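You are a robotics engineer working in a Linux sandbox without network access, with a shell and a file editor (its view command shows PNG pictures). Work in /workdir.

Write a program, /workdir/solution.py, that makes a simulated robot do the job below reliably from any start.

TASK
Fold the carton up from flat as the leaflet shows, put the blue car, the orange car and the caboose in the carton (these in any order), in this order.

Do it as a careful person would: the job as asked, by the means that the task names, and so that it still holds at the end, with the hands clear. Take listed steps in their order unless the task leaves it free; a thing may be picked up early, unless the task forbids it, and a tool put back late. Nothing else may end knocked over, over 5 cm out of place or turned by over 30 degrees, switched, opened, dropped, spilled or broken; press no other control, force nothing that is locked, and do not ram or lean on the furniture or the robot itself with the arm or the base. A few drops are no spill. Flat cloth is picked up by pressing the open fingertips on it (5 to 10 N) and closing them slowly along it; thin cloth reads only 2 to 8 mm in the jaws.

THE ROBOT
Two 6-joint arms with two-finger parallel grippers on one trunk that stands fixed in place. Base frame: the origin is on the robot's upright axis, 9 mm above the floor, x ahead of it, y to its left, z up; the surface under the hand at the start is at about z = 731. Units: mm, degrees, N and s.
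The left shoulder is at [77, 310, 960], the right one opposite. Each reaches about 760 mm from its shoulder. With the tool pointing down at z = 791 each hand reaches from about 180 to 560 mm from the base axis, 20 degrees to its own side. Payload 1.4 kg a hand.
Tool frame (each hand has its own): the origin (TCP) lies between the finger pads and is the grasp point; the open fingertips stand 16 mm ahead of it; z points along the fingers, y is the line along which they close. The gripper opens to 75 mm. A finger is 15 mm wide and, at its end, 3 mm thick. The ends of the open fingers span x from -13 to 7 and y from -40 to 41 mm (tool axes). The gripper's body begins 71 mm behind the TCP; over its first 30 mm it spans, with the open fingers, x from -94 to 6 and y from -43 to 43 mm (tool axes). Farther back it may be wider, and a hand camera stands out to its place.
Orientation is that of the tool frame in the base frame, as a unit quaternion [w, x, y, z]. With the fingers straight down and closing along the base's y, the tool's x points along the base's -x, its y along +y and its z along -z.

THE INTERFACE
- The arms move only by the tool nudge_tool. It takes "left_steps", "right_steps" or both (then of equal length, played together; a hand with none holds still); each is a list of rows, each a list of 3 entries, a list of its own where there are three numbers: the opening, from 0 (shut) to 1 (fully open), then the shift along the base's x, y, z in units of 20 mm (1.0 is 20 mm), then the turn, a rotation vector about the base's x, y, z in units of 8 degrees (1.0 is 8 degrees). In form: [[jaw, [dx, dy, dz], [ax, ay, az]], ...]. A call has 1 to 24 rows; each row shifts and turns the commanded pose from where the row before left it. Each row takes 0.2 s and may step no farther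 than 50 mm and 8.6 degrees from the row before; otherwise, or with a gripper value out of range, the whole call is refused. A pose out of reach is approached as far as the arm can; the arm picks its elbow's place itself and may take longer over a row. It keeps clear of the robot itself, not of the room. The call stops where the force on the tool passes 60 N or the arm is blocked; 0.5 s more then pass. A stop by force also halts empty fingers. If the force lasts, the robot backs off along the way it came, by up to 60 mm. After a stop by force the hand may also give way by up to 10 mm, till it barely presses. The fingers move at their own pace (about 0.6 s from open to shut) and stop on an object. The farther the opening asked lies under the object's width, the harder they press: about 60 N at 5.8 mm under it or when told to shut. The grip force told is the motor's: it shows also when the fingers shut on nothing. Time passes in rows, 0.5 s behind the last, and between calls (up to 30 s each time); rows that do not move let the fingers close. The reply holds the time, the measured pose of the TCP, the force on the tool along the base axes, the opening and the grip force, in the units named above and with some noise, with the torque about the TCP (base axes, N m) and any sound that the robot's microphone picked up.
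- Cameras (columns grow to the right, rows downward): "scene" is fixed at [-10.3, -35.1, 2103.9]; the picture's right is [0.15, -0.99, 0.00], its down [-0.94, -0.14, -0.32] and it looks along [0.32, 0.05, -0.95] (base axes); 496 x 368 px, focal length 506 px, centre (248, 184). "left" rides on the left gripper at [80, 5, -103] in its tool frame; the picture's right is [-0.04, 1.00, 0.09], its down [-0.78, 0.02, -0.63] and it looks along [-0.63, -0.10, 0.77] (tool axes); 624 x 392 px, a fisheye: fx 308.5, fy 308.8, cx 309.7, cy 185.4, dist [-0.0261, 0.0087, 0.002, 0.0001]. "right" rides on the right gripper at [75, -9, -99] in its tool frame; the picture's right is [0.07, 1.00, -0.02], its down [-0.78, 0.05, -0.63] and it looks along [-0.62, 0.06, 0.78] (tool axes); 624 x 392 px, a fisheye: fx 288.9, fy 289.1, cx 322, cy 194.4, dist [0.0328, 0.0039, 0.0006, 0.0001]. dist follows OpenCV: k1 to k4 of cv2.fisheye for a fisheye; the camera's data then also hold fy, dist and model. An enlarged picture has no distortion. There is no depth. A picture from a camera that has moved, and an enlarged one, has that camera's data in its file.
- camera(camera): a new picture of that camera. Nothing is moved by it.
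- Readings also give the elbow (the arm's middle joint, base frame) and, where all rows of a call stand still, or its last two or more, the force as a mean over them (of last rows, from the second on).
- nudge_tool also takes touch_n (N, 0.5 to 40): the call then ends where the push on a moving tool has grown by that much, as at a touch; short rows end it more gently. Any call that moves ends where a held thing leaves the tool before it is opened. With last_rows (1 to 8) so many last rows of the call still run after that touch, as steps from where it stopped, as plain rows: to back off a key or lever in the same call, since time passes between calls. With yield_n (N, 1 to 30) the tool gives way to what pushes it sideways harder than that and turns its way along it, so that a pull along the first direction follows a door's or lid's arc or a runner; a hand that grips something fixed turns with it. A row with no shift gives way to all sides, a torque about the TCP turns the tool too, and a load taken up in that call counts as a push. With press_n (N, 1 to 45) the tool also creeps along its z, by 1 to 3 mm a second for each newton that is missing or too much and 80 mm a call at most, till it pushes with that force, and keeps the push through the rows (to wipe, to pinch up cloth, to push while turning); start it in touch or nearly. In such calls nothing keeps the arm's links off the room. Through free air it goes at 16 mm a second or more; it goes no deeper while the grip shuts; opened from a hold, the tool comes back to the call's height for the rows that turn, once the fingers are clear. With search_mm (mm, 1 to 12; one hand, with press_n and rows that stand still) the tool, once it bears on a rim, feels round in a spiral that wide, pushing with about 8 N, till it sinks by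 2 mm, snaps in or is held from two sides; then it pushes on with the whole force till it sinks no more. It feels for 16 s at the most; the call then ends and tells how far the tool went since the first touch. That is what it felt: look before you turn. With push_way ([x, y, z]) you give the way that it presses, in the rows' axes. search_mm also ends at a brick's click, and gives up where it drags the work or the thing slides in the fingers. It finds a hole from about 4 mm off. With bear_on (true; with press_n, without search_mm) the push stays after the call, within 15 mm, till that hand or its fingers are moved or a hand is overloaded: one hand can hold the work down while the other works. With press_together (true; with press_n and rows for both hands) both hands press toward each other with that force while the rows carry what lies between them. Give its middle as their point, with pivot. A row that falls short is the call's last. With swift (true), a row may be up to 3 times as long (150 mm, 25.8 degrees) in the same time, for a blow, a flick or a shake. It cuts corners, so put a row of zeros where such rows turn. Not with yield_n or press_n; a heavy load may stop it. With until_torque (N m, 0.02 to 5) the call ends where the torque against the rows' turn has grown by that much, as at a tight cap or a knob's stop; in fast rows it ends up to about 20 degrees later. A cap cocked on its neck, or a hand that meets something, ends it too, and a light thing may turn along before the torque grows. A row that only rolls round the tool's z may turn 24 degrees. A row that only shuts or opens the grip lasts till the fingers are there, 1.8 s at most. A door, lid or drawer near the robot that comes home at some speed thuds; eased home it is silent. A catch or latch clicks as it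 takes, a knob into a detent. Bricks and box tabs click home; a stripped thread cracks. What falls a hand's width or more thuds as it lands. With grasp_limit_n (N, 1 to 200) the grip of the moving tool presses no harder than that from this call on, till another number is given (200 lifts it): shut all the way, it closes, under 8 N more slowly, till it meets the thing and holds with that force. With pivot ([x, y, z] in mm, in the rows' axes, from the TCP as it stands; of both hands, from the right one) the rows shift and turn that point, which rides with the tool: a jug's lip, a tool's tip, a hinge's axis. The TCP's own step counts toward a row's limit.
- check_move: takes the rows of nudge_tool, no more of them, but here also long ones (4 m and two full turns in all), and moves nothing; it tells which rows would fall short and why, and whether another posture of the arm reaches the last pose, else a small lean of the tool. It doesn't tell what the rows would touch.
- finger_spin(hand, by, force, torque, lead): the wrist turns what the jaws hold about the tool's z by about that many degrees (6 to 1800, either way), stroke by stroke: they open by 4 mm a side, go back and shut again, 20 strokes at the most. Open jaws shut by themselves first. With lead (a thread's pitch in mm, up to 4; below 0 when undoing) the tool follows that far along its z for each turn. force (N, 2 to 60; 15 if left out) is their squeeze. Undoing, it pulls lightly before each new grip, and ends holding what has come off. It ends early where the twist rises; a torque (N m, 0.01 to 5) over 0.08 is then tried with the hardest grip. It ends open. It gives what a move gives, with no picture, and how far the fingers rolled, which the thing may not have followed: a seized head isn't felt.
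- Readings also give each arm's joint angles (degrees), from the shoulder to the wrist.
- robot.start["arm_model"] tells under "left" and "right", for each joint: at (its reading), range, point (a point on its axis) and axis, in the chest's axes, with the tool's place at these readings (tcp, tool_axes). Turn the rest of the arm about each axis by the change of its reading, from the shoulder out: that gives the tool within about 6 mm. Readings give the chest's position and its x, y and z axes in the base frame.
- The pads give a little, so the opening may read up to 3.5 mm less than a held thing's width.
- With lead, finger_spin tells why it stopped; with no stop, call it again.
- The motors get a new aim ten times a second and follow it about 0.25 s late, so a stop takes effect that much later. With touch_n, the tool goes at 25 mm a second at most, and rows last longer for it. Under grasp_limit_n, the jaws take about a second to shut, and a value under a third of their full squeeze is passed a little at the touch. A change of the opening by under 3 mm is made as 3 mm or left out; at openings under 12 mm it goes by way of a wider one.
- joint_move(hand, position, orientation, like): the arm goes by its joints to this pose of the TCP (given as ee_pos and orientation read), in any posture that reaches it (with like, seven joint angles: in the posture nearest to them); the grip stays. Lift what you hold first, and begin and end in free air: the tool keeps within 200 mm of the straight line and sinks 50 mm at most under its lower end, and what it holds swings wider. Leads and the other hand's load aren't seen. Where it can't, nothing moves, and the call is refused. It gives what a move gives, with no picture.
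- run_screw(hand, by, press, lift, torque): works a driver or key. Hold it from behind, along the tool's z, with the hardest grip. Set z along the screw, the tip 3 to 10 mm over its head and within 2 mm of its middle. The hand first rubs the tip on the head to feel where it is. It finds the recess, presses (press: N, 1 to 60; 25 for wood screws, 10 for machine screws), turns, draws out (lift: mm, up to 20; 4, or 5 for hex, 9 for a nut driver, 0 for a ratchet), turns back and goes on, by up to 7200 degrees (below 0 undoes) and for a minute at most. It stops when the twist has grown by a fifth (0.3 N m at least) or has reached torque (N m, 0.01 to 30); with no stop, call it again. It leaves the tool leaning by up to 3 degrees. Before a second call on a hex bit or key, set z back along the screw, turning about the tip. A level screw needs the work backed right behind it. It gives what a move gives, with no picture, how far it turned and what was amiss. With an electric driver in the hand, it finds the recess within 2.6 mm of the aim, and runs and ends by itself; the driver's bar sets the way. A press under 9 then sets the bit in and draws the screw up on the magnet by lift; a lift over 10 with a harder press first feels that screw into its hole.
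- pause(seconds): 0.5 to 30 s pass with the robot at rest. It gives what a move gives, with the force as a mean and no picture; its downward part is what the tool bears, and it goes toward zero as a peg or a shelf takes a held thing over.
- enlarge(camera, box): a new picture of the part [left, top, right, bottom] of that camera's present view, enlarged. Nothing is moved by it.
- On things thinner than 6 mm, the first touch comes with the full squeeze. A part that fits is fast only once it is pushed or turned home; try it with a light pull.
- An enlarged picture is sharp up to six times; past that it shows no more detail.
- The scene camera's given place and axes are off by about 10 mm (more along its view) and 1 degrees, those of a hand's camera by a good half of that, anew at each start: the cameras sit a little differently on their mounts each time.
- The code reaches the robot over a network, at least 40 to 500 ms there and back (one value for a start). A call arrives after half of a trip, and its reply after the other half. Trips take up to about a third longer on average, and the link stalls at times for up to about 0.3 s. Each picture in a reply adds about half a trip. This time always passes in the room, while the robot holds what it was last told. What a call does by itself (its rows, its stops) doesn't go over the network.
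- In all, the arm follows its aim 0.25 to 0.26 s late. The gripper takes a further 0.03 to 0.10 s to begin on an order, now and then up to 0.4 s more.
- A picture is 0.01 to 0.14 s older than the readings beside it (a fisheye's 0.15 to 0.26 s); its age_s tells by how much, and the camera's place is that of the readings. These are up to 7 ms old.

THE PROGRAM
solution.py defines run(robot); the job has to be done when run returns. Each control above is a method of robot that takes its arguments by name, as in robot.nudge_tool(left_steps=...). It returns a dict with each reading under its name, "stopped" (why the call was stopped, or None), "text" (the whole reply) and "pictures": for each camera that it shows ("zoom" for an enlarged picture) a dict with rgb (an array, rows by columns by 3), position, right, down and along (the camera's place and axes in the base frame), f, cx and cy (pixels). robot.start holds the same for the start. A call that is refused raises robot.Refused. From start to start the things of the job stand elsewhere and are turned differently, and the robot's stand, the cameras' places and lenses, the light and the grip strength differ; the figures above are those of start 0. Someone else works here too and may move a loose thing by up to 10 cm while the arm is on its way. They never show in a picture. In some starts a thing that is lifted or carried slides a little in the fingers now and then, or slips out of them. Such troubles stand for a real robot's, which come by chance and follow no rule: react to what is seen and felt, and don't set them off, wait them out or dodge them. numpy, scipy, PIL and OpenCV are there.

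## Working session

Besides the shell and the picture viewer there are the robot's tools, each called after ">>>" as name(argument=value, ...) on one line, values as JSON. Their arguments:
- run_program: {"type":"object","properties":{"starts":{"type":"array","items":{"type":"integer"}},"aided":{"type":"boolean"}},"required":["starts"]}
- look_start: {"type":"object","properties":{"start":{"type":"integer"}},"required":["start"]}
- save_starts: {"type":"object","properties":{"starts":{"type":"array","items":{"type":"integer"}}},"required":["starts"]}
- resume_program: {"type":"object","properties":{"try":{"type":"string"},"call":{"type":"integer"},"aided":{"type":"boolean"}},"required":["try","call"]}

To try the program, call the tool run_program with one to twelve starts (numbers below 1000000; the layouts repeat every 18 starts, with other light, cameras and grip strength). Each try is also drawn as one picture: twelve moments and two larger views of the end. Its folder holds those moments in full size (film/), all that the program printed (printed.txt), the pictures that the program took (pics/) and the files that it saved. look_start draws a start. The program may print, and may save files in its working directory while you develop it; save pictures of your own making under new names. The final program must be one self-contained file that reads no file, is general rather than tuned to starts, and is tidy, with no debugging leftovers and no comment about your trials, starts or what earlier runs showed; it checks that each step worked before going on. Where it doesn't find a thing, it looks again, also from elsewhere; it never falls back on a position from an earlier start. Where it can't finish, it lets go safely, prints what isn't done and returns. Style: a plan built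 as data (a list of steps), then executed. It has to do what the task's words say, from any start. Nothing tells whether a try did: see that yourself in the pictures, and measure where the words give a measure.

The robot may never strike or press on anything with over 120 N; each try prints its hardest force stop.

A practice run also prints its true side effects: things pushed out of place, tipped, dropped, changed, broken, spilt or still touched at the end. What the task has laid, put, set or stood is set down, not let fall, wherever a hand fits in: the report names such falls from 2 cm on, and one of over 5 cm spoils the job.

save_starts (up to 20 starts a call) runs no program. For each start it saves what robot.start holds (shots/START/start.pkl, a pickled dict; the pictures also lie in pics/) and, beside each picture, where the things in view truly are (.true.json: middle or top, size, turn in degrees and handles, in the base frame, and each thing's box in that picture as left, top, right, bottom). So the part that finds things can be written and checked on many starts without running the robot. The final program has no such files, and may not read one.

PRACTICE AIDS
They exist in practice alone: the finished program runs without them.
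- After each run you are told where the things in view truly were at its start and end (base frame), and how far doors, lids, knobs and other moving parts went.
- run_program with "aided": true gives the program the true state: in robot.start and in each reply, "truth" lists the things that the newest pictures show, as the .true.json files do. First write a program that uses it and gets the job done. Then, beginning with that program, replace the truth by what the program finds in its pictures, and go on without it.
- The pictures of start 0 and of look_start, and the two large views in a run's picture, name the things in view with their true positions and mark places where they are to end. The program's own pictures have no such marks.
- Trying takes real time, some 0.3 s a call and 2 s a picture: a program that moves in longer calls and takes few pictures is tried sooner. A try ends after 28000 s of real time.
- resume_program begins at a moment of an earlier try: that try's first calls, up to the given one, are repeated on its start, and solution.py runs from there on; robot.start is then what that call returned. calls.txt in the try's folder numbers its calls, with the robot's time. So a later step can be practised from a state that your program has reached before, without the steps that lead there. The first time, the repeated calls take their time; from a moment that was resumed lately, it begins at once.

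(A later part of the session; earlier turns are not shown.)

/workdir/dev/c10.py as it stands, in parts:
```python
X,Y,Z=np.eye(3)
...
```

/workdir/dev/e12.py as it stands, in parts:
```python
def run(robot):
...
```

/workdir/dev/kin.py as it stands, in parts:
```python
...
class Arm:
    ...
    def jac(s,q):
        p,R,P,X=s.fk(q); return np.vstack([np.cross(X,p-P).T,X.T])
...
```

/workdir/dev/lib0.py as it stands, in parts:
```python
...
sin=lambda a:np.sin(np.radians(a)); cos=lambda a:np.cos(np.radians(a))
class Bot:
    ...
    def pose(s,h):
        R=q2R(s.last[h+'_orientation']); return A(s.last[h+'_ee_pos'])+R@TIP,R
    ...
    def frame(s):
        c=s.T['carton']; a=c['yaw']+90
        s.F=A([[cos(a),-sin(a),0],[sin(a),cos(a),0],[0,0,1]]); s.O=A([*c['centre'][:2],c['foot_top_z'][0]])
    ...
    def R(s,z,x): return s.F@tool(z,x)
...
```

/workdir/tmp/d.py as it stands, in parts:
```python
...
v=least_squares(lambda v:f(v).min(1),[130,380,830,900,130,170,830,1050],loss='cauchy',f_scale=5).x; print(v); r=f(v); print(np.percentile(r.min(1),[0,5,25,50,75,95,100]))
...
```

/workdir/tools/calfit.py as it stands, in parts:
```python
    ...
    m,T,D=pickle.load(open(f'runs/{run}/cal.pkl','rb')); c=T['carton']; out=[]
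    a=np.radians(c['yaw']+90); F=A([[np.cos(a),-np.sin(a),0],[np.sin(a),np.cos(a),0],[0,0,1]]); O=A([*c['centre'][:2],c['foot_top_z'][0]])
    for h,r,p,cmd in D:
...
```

View /workdir/tmp/m.png

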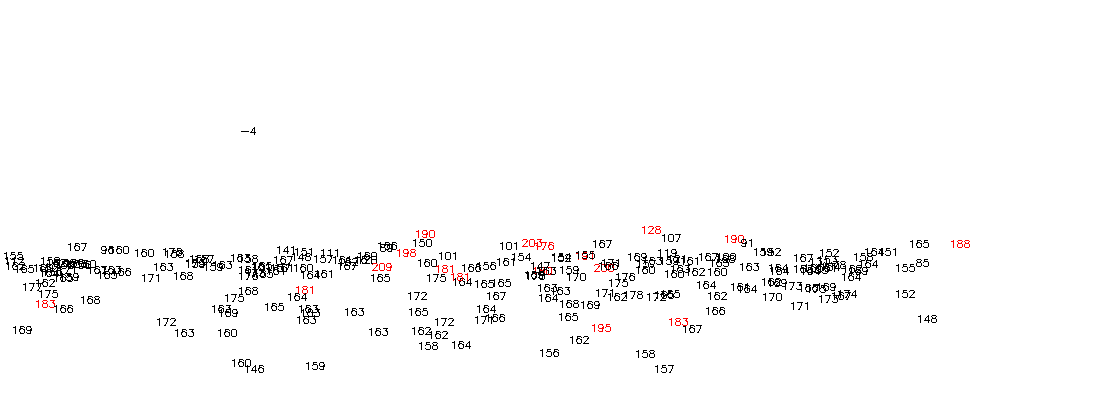

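```bash
cd /workdir
cat > tmp/e.py <<'E'
import pickle,numpy as np
from scipy.spatial.transform import Rotation as Rot
from scipy.optimize import least_squares
A=np.array; np.set_printoptions(suppress=True,precision=2)
D=[]
for run in('023_start10','023_start0'):
  for h,r,p,c in pickle.load(open(f'runs/{run}/cal.pkl','rb'))[2]: D.append((h,r))
for s in range(36):
  st=pickle.load(open(f'shots/{s}/start.pkl','rb'))
  for h in('left','right'): D.append((h,st))
  if s<6:
    for h in('left','right'):
      p=st['pictures'][h]; q=st[h+'_orientation']; R=Rot.from_quat([*q[1:],q[0]]).as_matrix(); print(s,h,R.T@(p['position']-st[h+'_ee_pos']),R.T@p['along'],p['f'],st['chest position'])
def res(v):
  o=[]
  for h,r in D:
    s=1 if h=='left' else -1; j=np.radians(A(r[h+'_joint angles'])[[0,1,3,4,5,6]]); q=r[h+'_orientation']
    th=A([j[1],j[1]+j[2]-np.radians(v[4]),j[1:4].sum()]); R1=Rot.from_euler('z',-s*j[0]); R=R1*Rot.from_euler('YXZ',[th[2],-s*(j[4]-np.pi/2),-s*j[5]])
    p=A([v[7],s*v[8],v[9]])+R1.apply([v[0]+v[1:4]@np.sin(th),0,v[1:4]@np.cos(th)])+R.apply([v[5],0,v[6]])
    o.append([*(p-r[h+'_ee_pos']),*(R*Rot.from_quat([*q[1:],q[0]]).inv()).as_rotvec()*200])
  return A(o)
v0=A([20,264,252.3,74,13.76,45,165.5,60,300,960]);print(res(v0).std(0),res(v0).mean(0)); v=least_squares(lambda v:np.r_[res(v).ravel(),(v-v0)],v0).x; print(v,res(v).std(0))
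o=[]
for s in range(36):
  m=pickle.load(open(f'shots/{s}/start.pkl','rb'))['arm_model']
  for h in('left','right'):
    P=A(m[h]['point']);X=A(m[h]['axis']); W=P[6]+X[6]*((P[5]-P[6])@X[6]); o.append([np.linalg.norm(P[3]-P[1]),np.linalg.norm(P[4]-P[3]),np.linalg.norm(W-P[4]),(W-P[4])@X[5]*(1 if h=='left' else -1),*(A(m[h]['tool_axes'])@(m[h]['tcp']-W))])
print(np.mean(o,0),np.std(o,0))
E
python3 tmp/e.py
```

```text
0 left [  79.88    5.94 -101.88] [-0.63 -0.1   0.77] 308.5 [-0.1, 0.1, 960.2]
0 right [ 74.27  -7.71 -98.92] [-0.62  0.06  0.78] 288.9 [-0.1, 0.1, 960.2]
1 left [ 78.16   5.46 -98.3 ] [-0.55 -0.03  0.84] 333.5 [0.1, 0.2, 960.0]
1 right [  82.67   -6.47 -100.21] [-0.6   0.11  0.79] 305.7 [0.1, 0.2, 960.0]
2 left [  80.17    6.8  -100.64] [-0.59 -0.04  0.81] 290.7 [-0.1, -0.1, 960.0]
2 right [  80.87  -10.06 -103.86] [-0.56  0.08  0.83] 318.2 [-0.1, -0.1, 960.0]
3 left [  77.88    8.33 -101.51] [-0.64 -0.08  0.76] 311.1 [0.0, 0.1, 960.0]
3 right [ 78.24  -6.68 -99.96] [-0.64  0.04  0.77] 329.7 [0.0, 0.1, 960.0]
4 left [ 77.57   6.21 -98.42] [-0.63 -0.01  0.78] 296.2 [-0.2, 0.1, 959.9]
4 right [  85.05  -10.84 -103.85] [-0.66  0.12  0.75] 328.0 [-0.2, 0.1, 959.9]
5 left [ 78.59   8.7  -97.73] [-0.66 -0.02  0.75] 328.1 [0.0, 0.1, 960.0]
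5 right [  81.7   -11.23 -101.92] [-0.55  0.06  0.83] 318.1 [0.0, 0.1, 960.0]
[0.32 0.46 0.25 0.21 0.22 0.2 ] [-0.87  0.01  0.76 -0.04  0.07 -0.  ]
[ 20.08 264.03 252.13  74.21  13.75  44.02 166.07  60.08 299.97 960.02] [0.23 0.22 0.2  0.21 0.22 0.2 ]
[264.   252.24  74.    -0.    44.    -0.   166.31] [0.03 0.04 0.04 0.04 0.04 0.05 0.05]
```

```bash
cd /workdir
cat > tools/truths.py <<'E'
import json,glob,pickle,numpy as np
A=np.array
def truth(s):
    T={}
    for k in (s%18+18,s%18,s):
        for f in glob.glob(f'shots/{k}/pics/*.true.json'):
            for t in json.load(open(f))['things']: T[t['name']]=t
    return T
if __name__=='__main__':
  for s in range(18):
    T=truth(s); b=T['stock box kit board']; a=np.radians(b['yaw']+90); F=A([[np.cos(a),-np.sin(a)],[np.sin(a),np.cos(a)]])
    print(s,*[(n.split()[-1][:4],*(F.T@(A(T[n]['centre'][:2])-b['centre'][:2])).round().astype(int).tolist(),int((T[n]['yaw']-b['yaw']+90)%180-90)) for n in('stock box leaflet','blue car','orange car','caboose') if n in T],T['caboose']['size'],T.get('stock box leaflet',{}).get('size'))
E
python3 tools/truths.py | sed "s/'//g; s/\.0//g"
```

```text
0 (car, 105, -356, -53) (car, -51, -394, -57) (cabo, 23, 359, -1) [147, 39, 51] None
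1 (car, -89, -293, -33) (car, 44, -401, 22) (cabo, 72, 346, 81) [141, 37, 49] None
2 (leaf, 294, -2, -5) (car, 3, -270, -73) (car, 110, -372, 76) (cabo, 12, 332, 18) [142, 38, 49] [420, 193, 265]
3 (car, 63, -256, -77) (car, 54, -445, 69) (cabo, 59, 297, 68) [131, 35, 45] None
4 (car, 9, -290, -49) (car, -80, -381, 70) (cabo, 109, 292, 88) [134, 36, 47] None
5 (car, -76, -352, -6) (car, 78, -404, 62) (cabo, 47, 330, -28) [131, 35, 45] None
6 (car, 111, -258, -71) (car, 44, -400, 50) (cabo, -48, 339, 2) [128, 34, 44] None
7 (car, 103, -284, -49) (car, -34, -330, -9) (cabo, 127, 311, -63) [132, 35, 46] None
8 (car, 33, -302, 81) (car, 25, -423, 41) (cabo, -43, 326, 37) [137, 36, 47] None
9 (car, 54, -287, -85) (car, -24, -384, -81) (cabo, 87, 376, 77) [126, 33, 44] None
10 (car, 12, -283, 71) (car, 12, -358, 71) (cabo, 107, 324, 23) [143, 38, 50] None
11 (car, 15, -302, 83) (car, 72, -379, -71) (cabo, -78, 289, -84) [144, 38, 50] None
12 (car, 18, -297, 56) (car, -4, -407, 42) (cabo, 33, 338, -31) [141, 37, 49] None
13 (car, 23, -279, 86) (car, -19, -358, 81) (cabo, 113, 272, 59) [142, 38, 49] None
14 (car, 43, -279, 81) (car, -12, -366, 57) (cabo, -66, 268, -13) [141, 37, 49] None
15 (car, 14, -297, 79) (car, 59, -372, -84) (cabo, 94, 260, 15) [144, 38, 50] None
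16 (car, 76, -258, -43) (car, -21, -383, 5) (cabo, 50, 296, 53) [132, 35, 46] None
17 (car, 24, -297, 86) (car, 19, -355, 82) (cabo, -27, 277, -44) [131, 35, 45] None
```

```bash
mkdir -p /workdir/src && cd /workdir
cat > src/10_geometry.py <<'E'
"""Folds a roll-end carton up from its flat blank and packs three model cars into it.

Units are mm, N and degrees (joint vectors: radians). A pose is a 4 x 4 matrix.
The carton's frame lies under the middle of its floor: x towards the back wall,
y towards the left side wall, z up from the mat.
"""
from collections import namedtuple
from itertools import permutations, product

import cv2
import numpy as np
from scipy.optimize import least_squares
from scipy.spatial.distance import cdist
from scipy.spatial.transform import Rotation

X, Y, Z = np.eye(3)


class Trouble(Exception):
    """A step can't go on as it was planned."""


# ---------------------------------------------------------------- geometry

def vec(*values):
    return np.array(values, float)


def sin(degrees):
    return np.sin(np.radians(degrees))


def cos(degrees):
    return np.cos(np.radians(degrees))


def norm(vectors):
    return np.linalg.norm(vectors, axis=-1)


def unit(vectors):
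    return vectors / (norm(vectors)[..., None] + 1e-12)


def turn(axis, degrees=1.0):
    return Rotation.from_rotvec(np.radians(np.multiply(axis, degrees))).as_matrix()


def turn_vector(rotation):
    return np.degrees(Rotation.from_matrix(rotation).as_rotvec())


def pose_of(position, rotation=np.eye(3)):
    pose = np.zeros(np.shape(position)[:-1] + (4, 4))
    pose[..., :3, :3], pose[..., :3, 3], pose[..., 3, 3] = rotation, position, 1
    return pose


def level_pose(x, y, z, yaw):
    return pose_of(vec(x, y, z), turn(Z, yaw))


def yaw_of(pose):
    return np.degrees(np.arctan2(pose[1, 0], pose[0, 0]))


def carry(pose, points):
    """Points given in the pose's frame, in the frame outside it."""
    return points @ pose[:3, :3].T + pose[:3, 3]


def within(pose, points):
    """Points given outside, in the pose's own frame."""
    return (points - pose[:3, 3]) @ pose[:3, :3]


def nudged(pose, change):
    """The pose shifted by change[:3] and turned on the spot by change[3:]."""
    return pose_of(pose[:3, 3] + change[:3], turn(change[3:]) @ pose[:3, :3])


def change_between(first, second):
    return np.r_[second[:3, 3] - first[:3, 3], turn_vector(second[:3, :3] @ first[:3, :3].T)]


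def box_distance(points, low, high):
    """Signed distance of points from a box that lies along the axes."""
    beyond = np.maximum(np.subtract(low, points), points - high)
    return norm(np.maximum(beyond, 0)) + np.minimum(beyond.max(-1), 0)


def downward(yaw=0.0, ahead=0.0, left=0.0):
    """Fingers down and turned by yaw, then pointed so many degrees towards +x and +y."""
    return turn(vec(left, -ahead, 0)) @ turn(Z, yaw) @ np.diag([-1.0, 1.0, -1.0])


E
cat > src/20_arm.py <<'E'
# ---------------------------------------------------------------- the arms

SHOULDER = vec(60, 300, 960)
SHOULDER_OFFSET = 20.0
LINKS = vec(264.0, 252.24, 74.0)
ELBOW_CRANK = np.radians(13.76)
WRIST_TO_TCP = vec(44.0, 0, 166.3)
JOINT_LOW = np.radians([-140, -80, 26, -87, -85, -116])
JOINT_HIGH = np.radians([140, 115, 165, 87, 85, 116])
JOINT_STIFFNESS = vec(350, 350, 350, 17, 14, 11.5) * 1000
FULL_JAW = 75.0
TIP = vec(1.5, 0, 16)

# Balls (x, y, z, radius) that fill the hand, in the tool's frame; a finger's y counts from its pad.
FINGER_BALLS = np.array([
    (1.5, 0, 12, 5), (1, 0, 3, 6), (-9, 0, 1, 5), (0, 2, -10, 7), (-18, 1, -12, 6),
    (-3, 6, -26, 10), (-30, 3, -26, 8), (-6, 10, -46, 14), (-46, 6, -46, 14)], float)
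HAND_BALLS = np.array([
    (-16, 22, -78, 24), (-16, -22, -78, 24), (-72, 22, -78, 24), (-72, -22, -78, 24),
    (-44, 0, -115, 34), (-44, 0, -165, 38), (80, 0, -103, 22), (40, 0, -103, 8)], float)


def axis_turns(axis, angles):
    """Rotation matrices about the x, y or z axis (0, 1, 2) for an array of radians."""
    a, b = (axis + 1) % 3, (axis + 2) % 3
    result = np.zeros(np.shape(angles) + (3, 3))
    result[..., axis, axis] = 1
    result[..., a, a] = result[..., b, b] = np.cos(angles)
    result[..., b, a], result[..., a, b] = np.sin(angles), -np.sin(angles)
    return result


def forward(joints, side):
    """Tool poses, and a point and the axis of each joint, for joint vectors."""
    heading = axis_turns(2, joints[..., 0])
    outward, across = heading[..., 0], heading[..., 1]
    pitch = np.cumsum(joints[..., 1:4], -1) - (0, ELBOW_CRANK, 0)
    points = [SHOULDER * (1, side, 1) + 0 * outward]
    points.append(points[0] + SHOULDER_OFFSET * outward)
    for k, length in enumerate(LINKS):
        angle = pitch[..., k, None]
        points.append(points[-1] + length * (np.sin(angle) * outward + np.cos(angle) * Z))
    wrist = heading @ axis_turns(1, pitch[..., 2])
    tool = wrist @ axis_turns(0, joints[..., 4]) @ axis_turns(2, joints[..., 5])
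    axes = [heading[..., 2], across, across, across, wrist[..., 0], tool[..., 2]]
    pose = pose_of(points[-1] + tool @ WRIST_TO_TCP, tool)
    return pose, np.stack(points + points[-1:], -2), np.stack(axes, -2)


def inverse(poses, side):
    """Joint vectors for tool poses; beyond the reach the elbow comes out straight."""
    tool = poses[..., :3, :3]
    wrist = poses[..., :3, 3] - tool @ WRIST_TO_TCP - SHOULDER * (1, side, 1)
    heading = np.arctan2(wrist[..., 1], wrist[..., 0])
    local = axis_turns(2, -heading) @ tool
    pitch = np.arctan2(local[..., 0, 2], local[..., 2, 2]) % (2 * np.pi)
    swing = -np.arcsin(np.clip(local[..., 1, 2], -1, 1))
    roll = np.arctan2(local[..., 1, 0], local[..., 1, 1])
    out = norm(wrist[..., :2]) - SHOULDER_OFFSET - LINKS[2] * np.sin(pitch)
    up = wrist[..., 2] - LINKS[2] * np.cos(pitch)
    upper, fore = LINKS[:2]
    bend = np.arccos(np.clip((out**2 + up**2 - upper**2 - fore**2) / (2 * upper * fore), -1, 1))
    lift = np.arctan2(out, up) - np.arctan2(fore * np.sin(bend), upper + fore * np.cos(bend))
    elbow = bend + ELBOW_CRANK
    return np.stack([heading, lift, elbow, pitch - lift - elbow, swing, roll], -1)


def arm_balls(joints, jaws, side):
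    """Centres (poses x balls x 3) and radii of balls that fill fingers, hand and forearm."""
    poses, points, _ = forward(joints, side)
    balls = np.vstack([FINGER_BALLS, FINGER_BALLS * (1, -1, 1, 1), HAND_BALLS])
    slide = np.repeat([0.5, -0.5, 0], [len(FINGER_BALLS)] * 2 + [len(HAND_BALLS)])
    local = balls[:, :3] + np.multiply.outer(np.outer(jaws, slide), Y)
    hand = local @ poses[:, :3, :3].transpose(0, 2, 1) + poses[:, None, :3, 3]
    elbow, wrist = points[:, 2], points[:, 3]
    motor = points[:, 4] - 42 * forward(joints, side)[2][:, 4]
    arm = [motor] + [wrist + share * (elbow - wrist) for share in np.linspace(0, 1, 6)]
    return np.concatenate([hand, np.stack(arm, 1)], 1), np.r_[balls[:, 3], [42] * 6, 50]


E
cat > src/30_vision.py <<'E'
# ---------------------------------------------------------------- pictures

class View:
    """A picture and the lens that took it."""

    def __init__(self, picture):
        self.rgb = np.asarray(picture["rgb"], np.float32)
        axes = np.column_stack([picture["right"], picture["down"], picture["along"]])
        self.told = pose_of(vec(*picture["position"]), turn(turn_vector(axes)))
        self.pose = self.told
        self.focal = vec(picture["f"], picture.get("fy") or picture["f"])
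        self.centre = vec(picture["cx"], picture["cy"])
        self.bulge = vec(*picture["dist"]) if picture.get("model") == "fisheye" else None
        self.size = vec(*self.rgb.shape[1::-1])
        self.hidden = np.zeros(self.rgb.shape[:2], np.uint8)
        self.joints = None

    def project(self, points, pose=None):
        local = within(self.pose if pose is None else pose, points)
        if self.bulge is None:
            return self.centre + self.focal * local[..., :2] / np.maximum(local[..., 2:], 1)
        angle = np.arctan2(norm(local[..., :2]), local[..., 2])
        radius = angle * np.polyval(np.r_[self.bulge[::-1], 1], np.minimum(angle, 1.3)**2)
        return self.centre + self.focal * unit(local[..., :2]) * radius[..., None]

    def shows(self, pixels):
        inside = ((pixels > 3) & (pixels < self.size - 4)).all(-1)
        if self.bulge is not None:
            inside &= norm((pixels - self.centre) / self.focal) < 0.98
        return inside & (sample(self.hidden, pixels, cv2.INTER_NEAREST) == 0)

    def hide(self, points, margin):
        """Marks the outline of a convex body as not showing what lies behind it."""
        hull = cv2.convexHull(np.clip(self.project(points), -3000, 3000).astype(np.int32))
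        cv2.fillConvexPoly(self.hidden, hull, 1)
        cv2.polylines(self.hidden, [hull], True, 1, 2 * margin + 1)

    def paleness(self, blur):
        """High on card; low on the mat, the table, the cars and the robot's hands."""
        return cv2.GaussianBlur(np.log(self.rgb.min(2) + 20), (0, 0), blur)


def sample(image, pixels, method=cv2.INTER_LINEAR):
    grid = pixels.reshape(-1, pixels.shape[-2], 2).astype(np.float32)
    values = cv2.remap(image, grid, None, method, borderMode=cv2.BORDER_REPLICATE)
    return values.reshape(pixels.shape[:-1] + image.shape[2:])


def edge_frames(view, points, tangents, pose=None):
    """Pixels of edge points, with the edge's direction and its right-hand normal there."""
    pixels = view.project(points, pose)
    along = unit(view.project(points + tangents, pose) - pixels)
    return pixels, along, along[..., ::-1] * (-1, 1)


def snap_to_edges(view, points, tangents, pose, reach):
    """Where pale turns to dark within reach pixels of each outline point."""
    blur = np.clip(reach / 7, 0.7, 2)
    pixels, along, normals = edge_frames(view, points, tangents, pose)
    steps = np.arange(-reach - 1, reach + 1.01, 0.25)
    lines = pixels[:, None] + steps[:, None] * normals[:, None]
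    pale = view.paleness(blur)
    profile = np.mean([sample(pale, lines + k * along[:, None], cv2.INTER_CUBIC) for k in (-1.5, 0, 1.5)], 0)
    drop = profile[:, :-8] - profile[:, 8:]
    best = drop.argmax(1)
    found = pixels + steps[best + 4, None] * normals
    good = (drop.max(1) > 0.1 / blur) & (best > 0) & (best < drop.shape[1] - 1)
    return found, normals, good & view.shows(pixels) & view.shows(found)


def fit_camera(view, points, tangents, pose, reaches):
    """The camera's pose that lays an outline on the picture's edges, its covariance and the share that fits."""
    change = np.zeros(6)
    for reach in reaches:
        found, normals, good = snap_to_edges(view, points, tangents, nudged(pose, change), reach)

        def misses(trial):
            off = (view.project(points[good], nudged(pose, trial)) - found[good]) * normals[good]
            return np.r_[off.sum(1), trial / (50, 50, 50, 15, 15, 15)]

        fit = least_squares(misses, change, loss="cauchy", f_scale=max(0.4, reach / 5))
        change = fit.x
    pose = nudged(pose, change)
    share = (np.abs(fit.fun[:-6]) < 1).sum() / max(view.shows(view.project(points, pose)).sum(), 100)
    return pose, np.linalg.inv(fit.jac.T @ fit.jac + 1e-6 * np.eye(6)), share


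def find_fingertips(views, expected):
    """Pixels of the two open fingertips: the peaks of what stays dark in all pictures of a hand."""
    pale = np.max([view.rgb.min(2) / np.percentile(view.rgb.min(2), 92) for view in views], 0)
    tips, half, zoom = [], 32, 4
    for pixel in expected:
        steps = np.arange(-half, half, 1 / zoom)
        patch = sample(cv2.GaussianBlur(pale, (0, 0), 0.6), pixel + np.dstack(np.meshgrid(steps, steps)))
        dark = patch < (np.percentile(patch, 0.5) + np.percentile(patch, 60)) / 2
        _, labels = cv2.connectedComponents(dark.astype(np.uint8))
        rooted = labels[-1][labels[-1] > 0]
        if not len(rooted):
            return None
        rows, columns = np.nonzero(labels == np.bincount(rooted).argmax())
        peak = rows < rows.min() + 2.5 * zoom
        if rows.min() == 0 or np.ptp(columns[peak]) > 14 * zoom:
            return None
        tips.append(pixel - half + vec(columns[peak].mean(), rows.min()) / zoom)
    return np.array(tips)


E
cat > tmp/f.py <<'E'
import pickle,sys
for f in('10_geometry','20_arm','30_vision'): exec(open(f'src/{f}.py').read())
np.set_printoptions(suppress=True,precision=1,linewidth=170)
SEG=[((142.6,0),(142.6,105)),((140.1,112),(137.1,156)),((135.5,162),(126.4,181)),((122,184.3),(91,184.3)),((79.1,178),(75.9,234)),((74,236.9),(61,236.9)),((24,236.9),(0,236.9)),((28,106.7),(58,106.7)),((58,101.9),(28,101.9))]
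P=[];Tn=[]
for a,b in SEG:
    a,b=vec(*a,3),vec(*b,3); m=max(2,int(norm(b-a)/5))
    for u,sx,sy in product((np.arange(m)+.5)/m,(1,-1),(1,-1)): P.append((a+u*(b-a))*(sx,sy,1)); Tn.append(unit(b-a)*(sx,sy,1)*sx*sy)
P=np.array(P);Tn=np.array(Tn)
FH=np.array([(7,0,16),(7,3,16),(-4,0,16),(7,23,-44),(-64,0,-44),(7,23,-71),(7,0,-71),(-85,0,-71)],float)
for run in('023_start10','023_start0'):
    m,T,D=pickle.load(open(f'runs/{run}/cal.pkl','rb')); c=T['carton']; c0=vec(*c['centre'][:2],c['foot_top_z'][0],c['yaw']+90); C=level_pose(*c0); V={1:[],-1:[]}; tips={}
    for h,r,p,cmd in D:
        s=1 if h=='left' else -1; v=View(p); q=r[h+'_orientation']; tool=pose_of(vec(*r[h+'_ee_pos']),Rotation.from_quat([*q[1:],q[0]]).as_matrix()); v.joints=inverse(tool,s); v.mount=np.linalg.inv(tool)@v.told
        assert abs(forward(v.joints,s)[0]-tool).max()<1e-6
        for k in(1,-1): v.hide(carry(tool,(FH+(0,37.5,0))*(1,k,1)),14)
        v.hide(carry(tool,np.array(list(product((-94,6),(-50,0,50),(-62,-90))))),14)
        v.fit,v.cov,sh=fit_camera(v,P,Tn,np.linalg.inv(C)@v.told,(24,16,10,6,3,2)); v.tool=tool
        if sh>.6: V[s].append(v)
        else: print('bad',sh)
    for s in V: v=V[s][0]; tips[s]=find_fingertips(V[s],v.project(carry(v.tool,vec((7,39,16),(7,-39,16)))))
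    def cam(v,s,x):
        _,pts,ax=forward(v.joints,s); g=np.zeros(6); g[1:3]=np.cross(pts[4]-pts[1:3],-Z)@ax[1]/300-(1.2,.8); g[1:3]*=x[12:14]
        return forward(v.joints+np.radians(x[:6]+g),s)[0]@nudged(v.mount,x[6:12])
    def solve(V,apex=None):
        def res(x):
            Ci=np.linalg.inv(level_pose(*(c0+x[:4]))); o=[]
            for s,y in((1,x[4:18]),(-1,x[18:])):
                for v in V[s]: o.append(np.linalg.solve(np.linalg.cholesky(v.cov+np.diag([.7]*3+[.15]*3)**2),change_between(v.fit,Ci@cam(v,s,y))))
                o.append(y/vec(.7,1.2,2,2.5,2,3,5,5,5,.7,.7,.7,.5,.5))
                if apex is not None: o.append((v.project(vec(apex,apex*(1,-1,1)),nudged(v.mount,y[6:12]))-tips[s]).ravel()/.5)
            return np.concatenate(o)
        return least_squares(res,np.zeros(32)).x
    x=solve(V); print(run,'carton',x[:4])
    for s,y in((1,x[4:18]),(-1,x[18:])):
        v=V[s][0]; ap=least_squares(lambda a:(v.project(a+vec((0,39,0),(0,-39,0)),nudged(v.mount,y[6:12]))-tips[s]).ravel(),[7,0,16]).x
        print(s,y,'apex',ap)
    for n in(14,6,4,3):
        x=solve({s:V[s][:n] for s in V},vec(7,39,16)); Ci=np.linalg.inv(level_pose(*(c0+x[:4]))); print(n,x[:4],end=' ')
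        for s,y in((1,x[4:18]),(-1,x[18:])):
            e=np.array([carry(v.fit@np.linalg.inv(nudged(v.mount,y[6:12])),TIP)-carry(Ci@cam(v,s,y)@np.linalg.inv(nudged(v.mount,y[6:12])),TIP) for v in V[s]]); print('rms',np.sqrt((e**2).mean(0)),y[6:] if n==14 else '',end=' ')
        print()
E
time python3 tmp/f.py
```

```text
023_start10 carton [ 1.2  3.3  2.5 -0.1]
1 [ 0.4 -0.9  1.4 -1.4  0.5  1.9  5.1 -4.  -7.8 -0.3 -0.2  0.3  0.7  1.2] apex [ 5.5  0.2 12.6]
-1 [ -0.8   0.    0.6  -0.6  -2.3   3.5   6.3  -0.7 -10.3  -1.   -0.5   0.2   0.2   1.2] apex [ 5.6 -0.3 11.8]
14 [ 1.6  3.9 -3.6 -0.1] rms [1.2 1.  0.7] [ 6.3 -4.4 -3.8 -0.2 -0.2  0.1  0.5  1.7] rms [1.6 1.2 1.5] [ 7.2 -1.7 -5.9 -1.  -0.5 -0.4  0.   1.7] 
6 [ 0.1  3.8 -4.7 -0.5] rms [2.  1.1 0.7]  rms [1.4 1.6 1.7]  
4 [ 1.4  3.1 -1.9 -0.5] rms [1.9 1.2 0.9]  rms [1.4 1.6 2.5]  
3 [ 0.9  1.2 -1.7 -0.9] rms [2.2 1.4 1.1]  rms [1.6 1.6 2.6]  
bad 0.22099447513812154
bad 0.3805970149253731
023_start0 carton [-8.7  5.7  2.1  0.2]
1 [ 0.3  0.1  0.7  1.8 -1.3  4.7  5.3  0.1  1.7 -0.7  0.2  0.3  0.2  1.3] apex [ 5.  -0.6 13.3]
-1 [ 1.5  0.1  0.1  0.5  1.4 -0.8  4.1 -1.  -4.6 -0.8 -0.7 -0.  -0.3  0.9] apex [ 5.6  0.7 14.7]
14 [-8.5  6.6 -1.9  0.2] rms [1.2 1.4 0.9] [ 6.7  0.7  4.7 -0.7  0.1  0.1  0.1  1.5] rms [1.2 1.6 0.9] [ 5.2 -2.2 -2.6 -0.9 -0.8 -0.4 -0.6  1.1] 
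6 [-8.7  9.1 -1.8  0.3] rms [1.5 1.3 0.9]  rms [1.4 1.9 1.3]  
4 [-7.2  6.8 -0.4 -0.1] rms [1.7 1.9 1.3]  rms [1.5 2.2 1.5]  
3 [-7.8  6.4 -0.2 -0.2] rms [1.8 1.9 1.4]  rms [1.5 2.1 1.5]  
real	0m14.968s
user	0m14.611s
sys	0m0.344s
```

```bash
cd /workdir && python3 - <<'E'
s=open('tmp/f.py').read(); s=s[:s.index("    def cam(v,s,x):")]+'''
    def cam(v,s,x,mode):
        _,pts,ax=forward(v.joints,s); d=x[:6].copy(); q0=np.mean([u.joints for u in V[s]],0)
        if 'g' in mode: d[1:3]+=(np.cross(pts[4]-pts[1:3],-Z)@ax[1]/300-(1.2,.8))*x[12:14]
        if 's' in mode: d+=x[14:20]*(v.joints-q0)
        T=forward(v.joints+np.radians(d),s)[0]
        if 't' in mode: T[:3,3]+=x[20:23]
        if 'r' in mode: T=nudged(T,np.r_[0,0,0,x[23:26]])
        if 'l' in mode: T[:3,3]+=x[26:29]@unit(pts[2:5]-pts[1:4])
        return T@nudged(v.mount,x[6:12])
    for s in V:
      for mode in('','t','g','gt','st','gst','grt','glt'):
        def res(x):
            Ci=np.linalg.inv(level_pose(*(c0+(0,0,0,x[29])))); apex=vec(5.5,39,13)
            o=[np.linalg.solve(np.linalg.cholesky(v.cov*.5+np.diag([.4]*3+[.1]*3)**2),change_between(v.fit,Ci@cam(v,s,x,mode))) for v in V[s]]; v=V[s][0]
            return np.concatenate(o+[(v.project(vec(apex,apex*(1,-1,1)),nudged(v.mount,x[6:12]))-tips[s]).ravel()/1.,x/np.r_[[3]*6,6,6,6,1,1,1,2,2,[1]*6,[10]*3,[2]*3,[3]*3,.3]])
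        r=least_squares(res,np.zeros(30)); x=r.x
        print(run[4:],s,mode,'%.0f'%(2*r.cost),x[:12],*[x[a:b] for k,a,b in(('g',12,14),('s',14,20),('t',20,23),('r',23,26),('l',26,29)) if k in mode])
'''
open('tmp/g.py','w').write(s)
E
python3 tmp/g.py
```

```text
start10 1  242 [-0.  -0.5  1.5 -1.9  0.6  1.9  5.3 -4.4 -7.8 -0.3 -0.2  0.2]
start10 1 t 238 [ 0.5 -0.6  1.3 -1.7  0.6  2.   5.3 -4.4 -7.9 -0.3 -0.2  0.2] [-2.2 -3.3 -1. ]
start10 1 g 154 [-0.1 -0.8  1.6 -1.8  0.5  2.1  4.9 -4.4 -6.9 -0.3 -0.2  0.2] [0.6 2.8]
start10 1 gt 148 [ 0.6 -0.8  1.7 -1.9  0.5  2.1  5.  -4.4 -7.1 -0.3 -0.2  0.1] [0.6 2.8] [-1.7 -4.2  0. ]
start10 1 st 144 [ 0.7 -1.3  0.9 -0.6  0.5  2.2  5.2 -4.1 -7.4 -0.2 -0.2  0.2] [ 0.   0.2 -0.8 -1.5  0.2 -0. ] [-2.  -5.2 -6.5]
start10 1 gst 127 [ 0.7 -1.2  1.2 -1.   0.5  2.2  5.  -4.2 -7.  -0.3 -0.2  0.2] [0.5 1.6] [ 0.1  0.  -0.5 -1.   0.2 -0. ] [-2.  -4.9 -4.1]
start10 1 grt 88 [ 0.6 -0.3  1.1 -1.3  1.   2.   4.4 -4.3 -7.4 -0.3  0.   0.2] [0.3 2.1] [-1.7 -2.8 -0. ] [ 0.3 -0.9 -0. ]
start10 1 glt 139 [ 0.7 -0.5  1.6 -2.1  0.5  2.2  5.  -4.3 -7.2 -0.3 -0.2  0.2] [0.5 2.7] [-2.2 -4.9  1.2] [-2.5  0.2 -2.4]
start10 -1  424 [ -1.   -0.2   1.7  -1.3  -2.3   3.2   6.8  -0.8 -10.9  -1.1  -0.6   0.4]
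start10 -1 t 382 [ -0.7   0.1   0.6  -0.6  -2.3   3.5   6.4  -0.9 -10.3  -1.   -0.5   0.1] [-0.3 -4.1 -2. ]
start10 -1 g 359 [ -1.   -0.4   1.7  -1.3  -2.2   3.5   6.7  -1.  -10.3  -1.1  -0.5   0.2] [0.3 3.1]
start10 -1 gt 313 [-0.7  0.3  0.5 -0.9 -2.2  3.8  6.3 -1.  -9.2 -1.  -0.5 -0. ] [-0.2  3.9] [-0.7 -5.2  0.3]
start10 -1 st 302 [-0.7 -0.8  1.6 -0.8 -2.2  3.7  6.4 -1.  -9.5 -1.  -0.4 -0. ] [ 0.3 -0.7 -1.1 -1.1 -0.2  0. ] [ 1.3 -2.7 -3.4]
start10 -1 gst 281 [-0.7 -0.8  1.1 -0.6 -2.2  3.9  6.3 -1.1 -9.1 -1.  -0.4 -0.1] [1.7 0.3] [ 0.2 -1.5 -0.7 -0.8 -0.3  0. ] [ 0.8 -3.7 -3.5]
start10 -1 grt 163 [-0.7  0.5  0.7 -1.1 -3.4  4.2  5.9 -0.9 -8.8 -1.  -0.4  0.1] [-0.1  2.5] [ 1.2 -7.4  2.1] [-0.8 -1.1  0.3]
start10 -1 glt 310 [-0.6  0.5  0.5 -1.1 -2.2  3.8  6.4 -1.1 -9.7 -1.  -0.5 -0. ] [-0.3  3.9] [ 0.3 -4.5  1.6] [-1.1 -1.   0.1]
bad 0.22099447513812154
bad 0.3805970149253731
start0 1  678 [ 0.4  1.5 -1.8  2.5 -1.2  4.9  3.  -0.1  4.9 -1.   0.4  0.6]
start0 1 t 258 [ 0.4  0.3  0.6  1.9 -1.2  5.3  6.1  0.3  0.8 -0.7  0.1  0. ] [ 8.8 -7.1 -3. ]
start0 1 g 439 [ 0.4  1.8 -1.9  2.4 -1.2  5.1  3.6 -0.2  4.2 -1.1  0.3  0.6] [-1.2  6.1]
start0 1 gt 165 [ 0.4 -0.1  1.   1.7 -1.3  5.2  5.7  0.5  1.5 -0.7  0.1  0.2] [0.4 4.4] [ 9.4 -7.7 -2.5]
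start0 1 st 174 [ 0.5 -0.9  0.2  3.4 -1.4  5.2  5.9  0.8  0.9 -0.6  0.1  0.2] [-0.   0.2 -0.8 -1.6  0.  -0. ] [  9.8  -8.9 -11.4]
start0 1 gst 148 [ 0.4 -0.5  0.5  2.7 -1.4  5.2  5.7  0.6  1.5 -0.6  0.2  0.2] [-0.1  3.5] [-0.1  0.4 -0.3 -0.9  0.1 -0. ] [ 9.2 -8.1 -7. ]
start0 1 grt 101 [ 0.5  0.5  0.6  2.1 -0.6  5.1  5.2  0.5  1.  -0.7  0.3  0.2] [-0.   3.8] [10.  -6.5 -1.4] [ 0.3 -1.1 -0.1]
start0 1 glt 155 [ 0.5  0.2  0.8  1.7 -1.3  5.2  5.7  0.5  1.4 -0.7  0.1  0.2] [0.3 3.7] [ 9.3 -8.5 -3.5] [-1.9 -0.7 -3.3]
start0 -1  316 [ 0.3  0.7 -0.5  0.5  1.5 -0.9  3.4 -1.9 -4.7 -0.8 -0.7 -0.3]
start0 -1 t 239 [ 0.8 -0.6  0.7  0.6  1.5 -1.   4.  -2.  -6.3 -0.8 -0.7 -0.3] [ 6.7  0.6 -5.4]
start0 -1 g 241 [ 0.3  0.7 -0.2  0.2  1.5 -0.9  3.5 -2.1 -5.2 -0.8 -0.6 -0.6] [-1.1  3.2]
start0 -1 gt 211 [ 0.7 -0.1  0.9  0.   1.5 -0.9  3.9 -2.1 -5.6 -0.8 -0.7 -0.5] [-0.6  2.8] [ 5.5  0.  -1.3]
start0 -1 st 164 [ 0.7 -0.9  0.4  1.2  1.6 -0.9  3.7 -2.3 -5.7 -0.9 -0.6 -0.4] [-0.  -0.4 -0.9 -1.6 -0.  -0.1] [ 6.3  0.9 -7.9]
start0 -1 gst 163 [ 0.7 -0.7  0.4  1.   1.6 -0.9  3.7 -2.3 -5.6 -0.9 -0.6 -0.5] [-0.3  0.9] [-0.1 -0.2 -0.7 -1.5 -0.  -0.1] [ 5.9  0.8 -6.8]
start0 -1 grt 145 [ 1.1  0.4  0.5  0.3  1.  -0.8  3.1 -2.4 -5.3 -0.9 -0.5 -0.6] [-0.7  2.7] [ 7.6 -2.7  0.7] [-0.3 -0.9 -0.4]
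start0 -1 glt 191 [ 0.6  0.5  0.1  0.2  1.5 -1.   3.7 -2.1 -5.4 -0.8 -0.6 -0.5] [-0.9  1.8] [ 5.4  0.7 -5.3] [-1.2 -2.5 -5.4]
```

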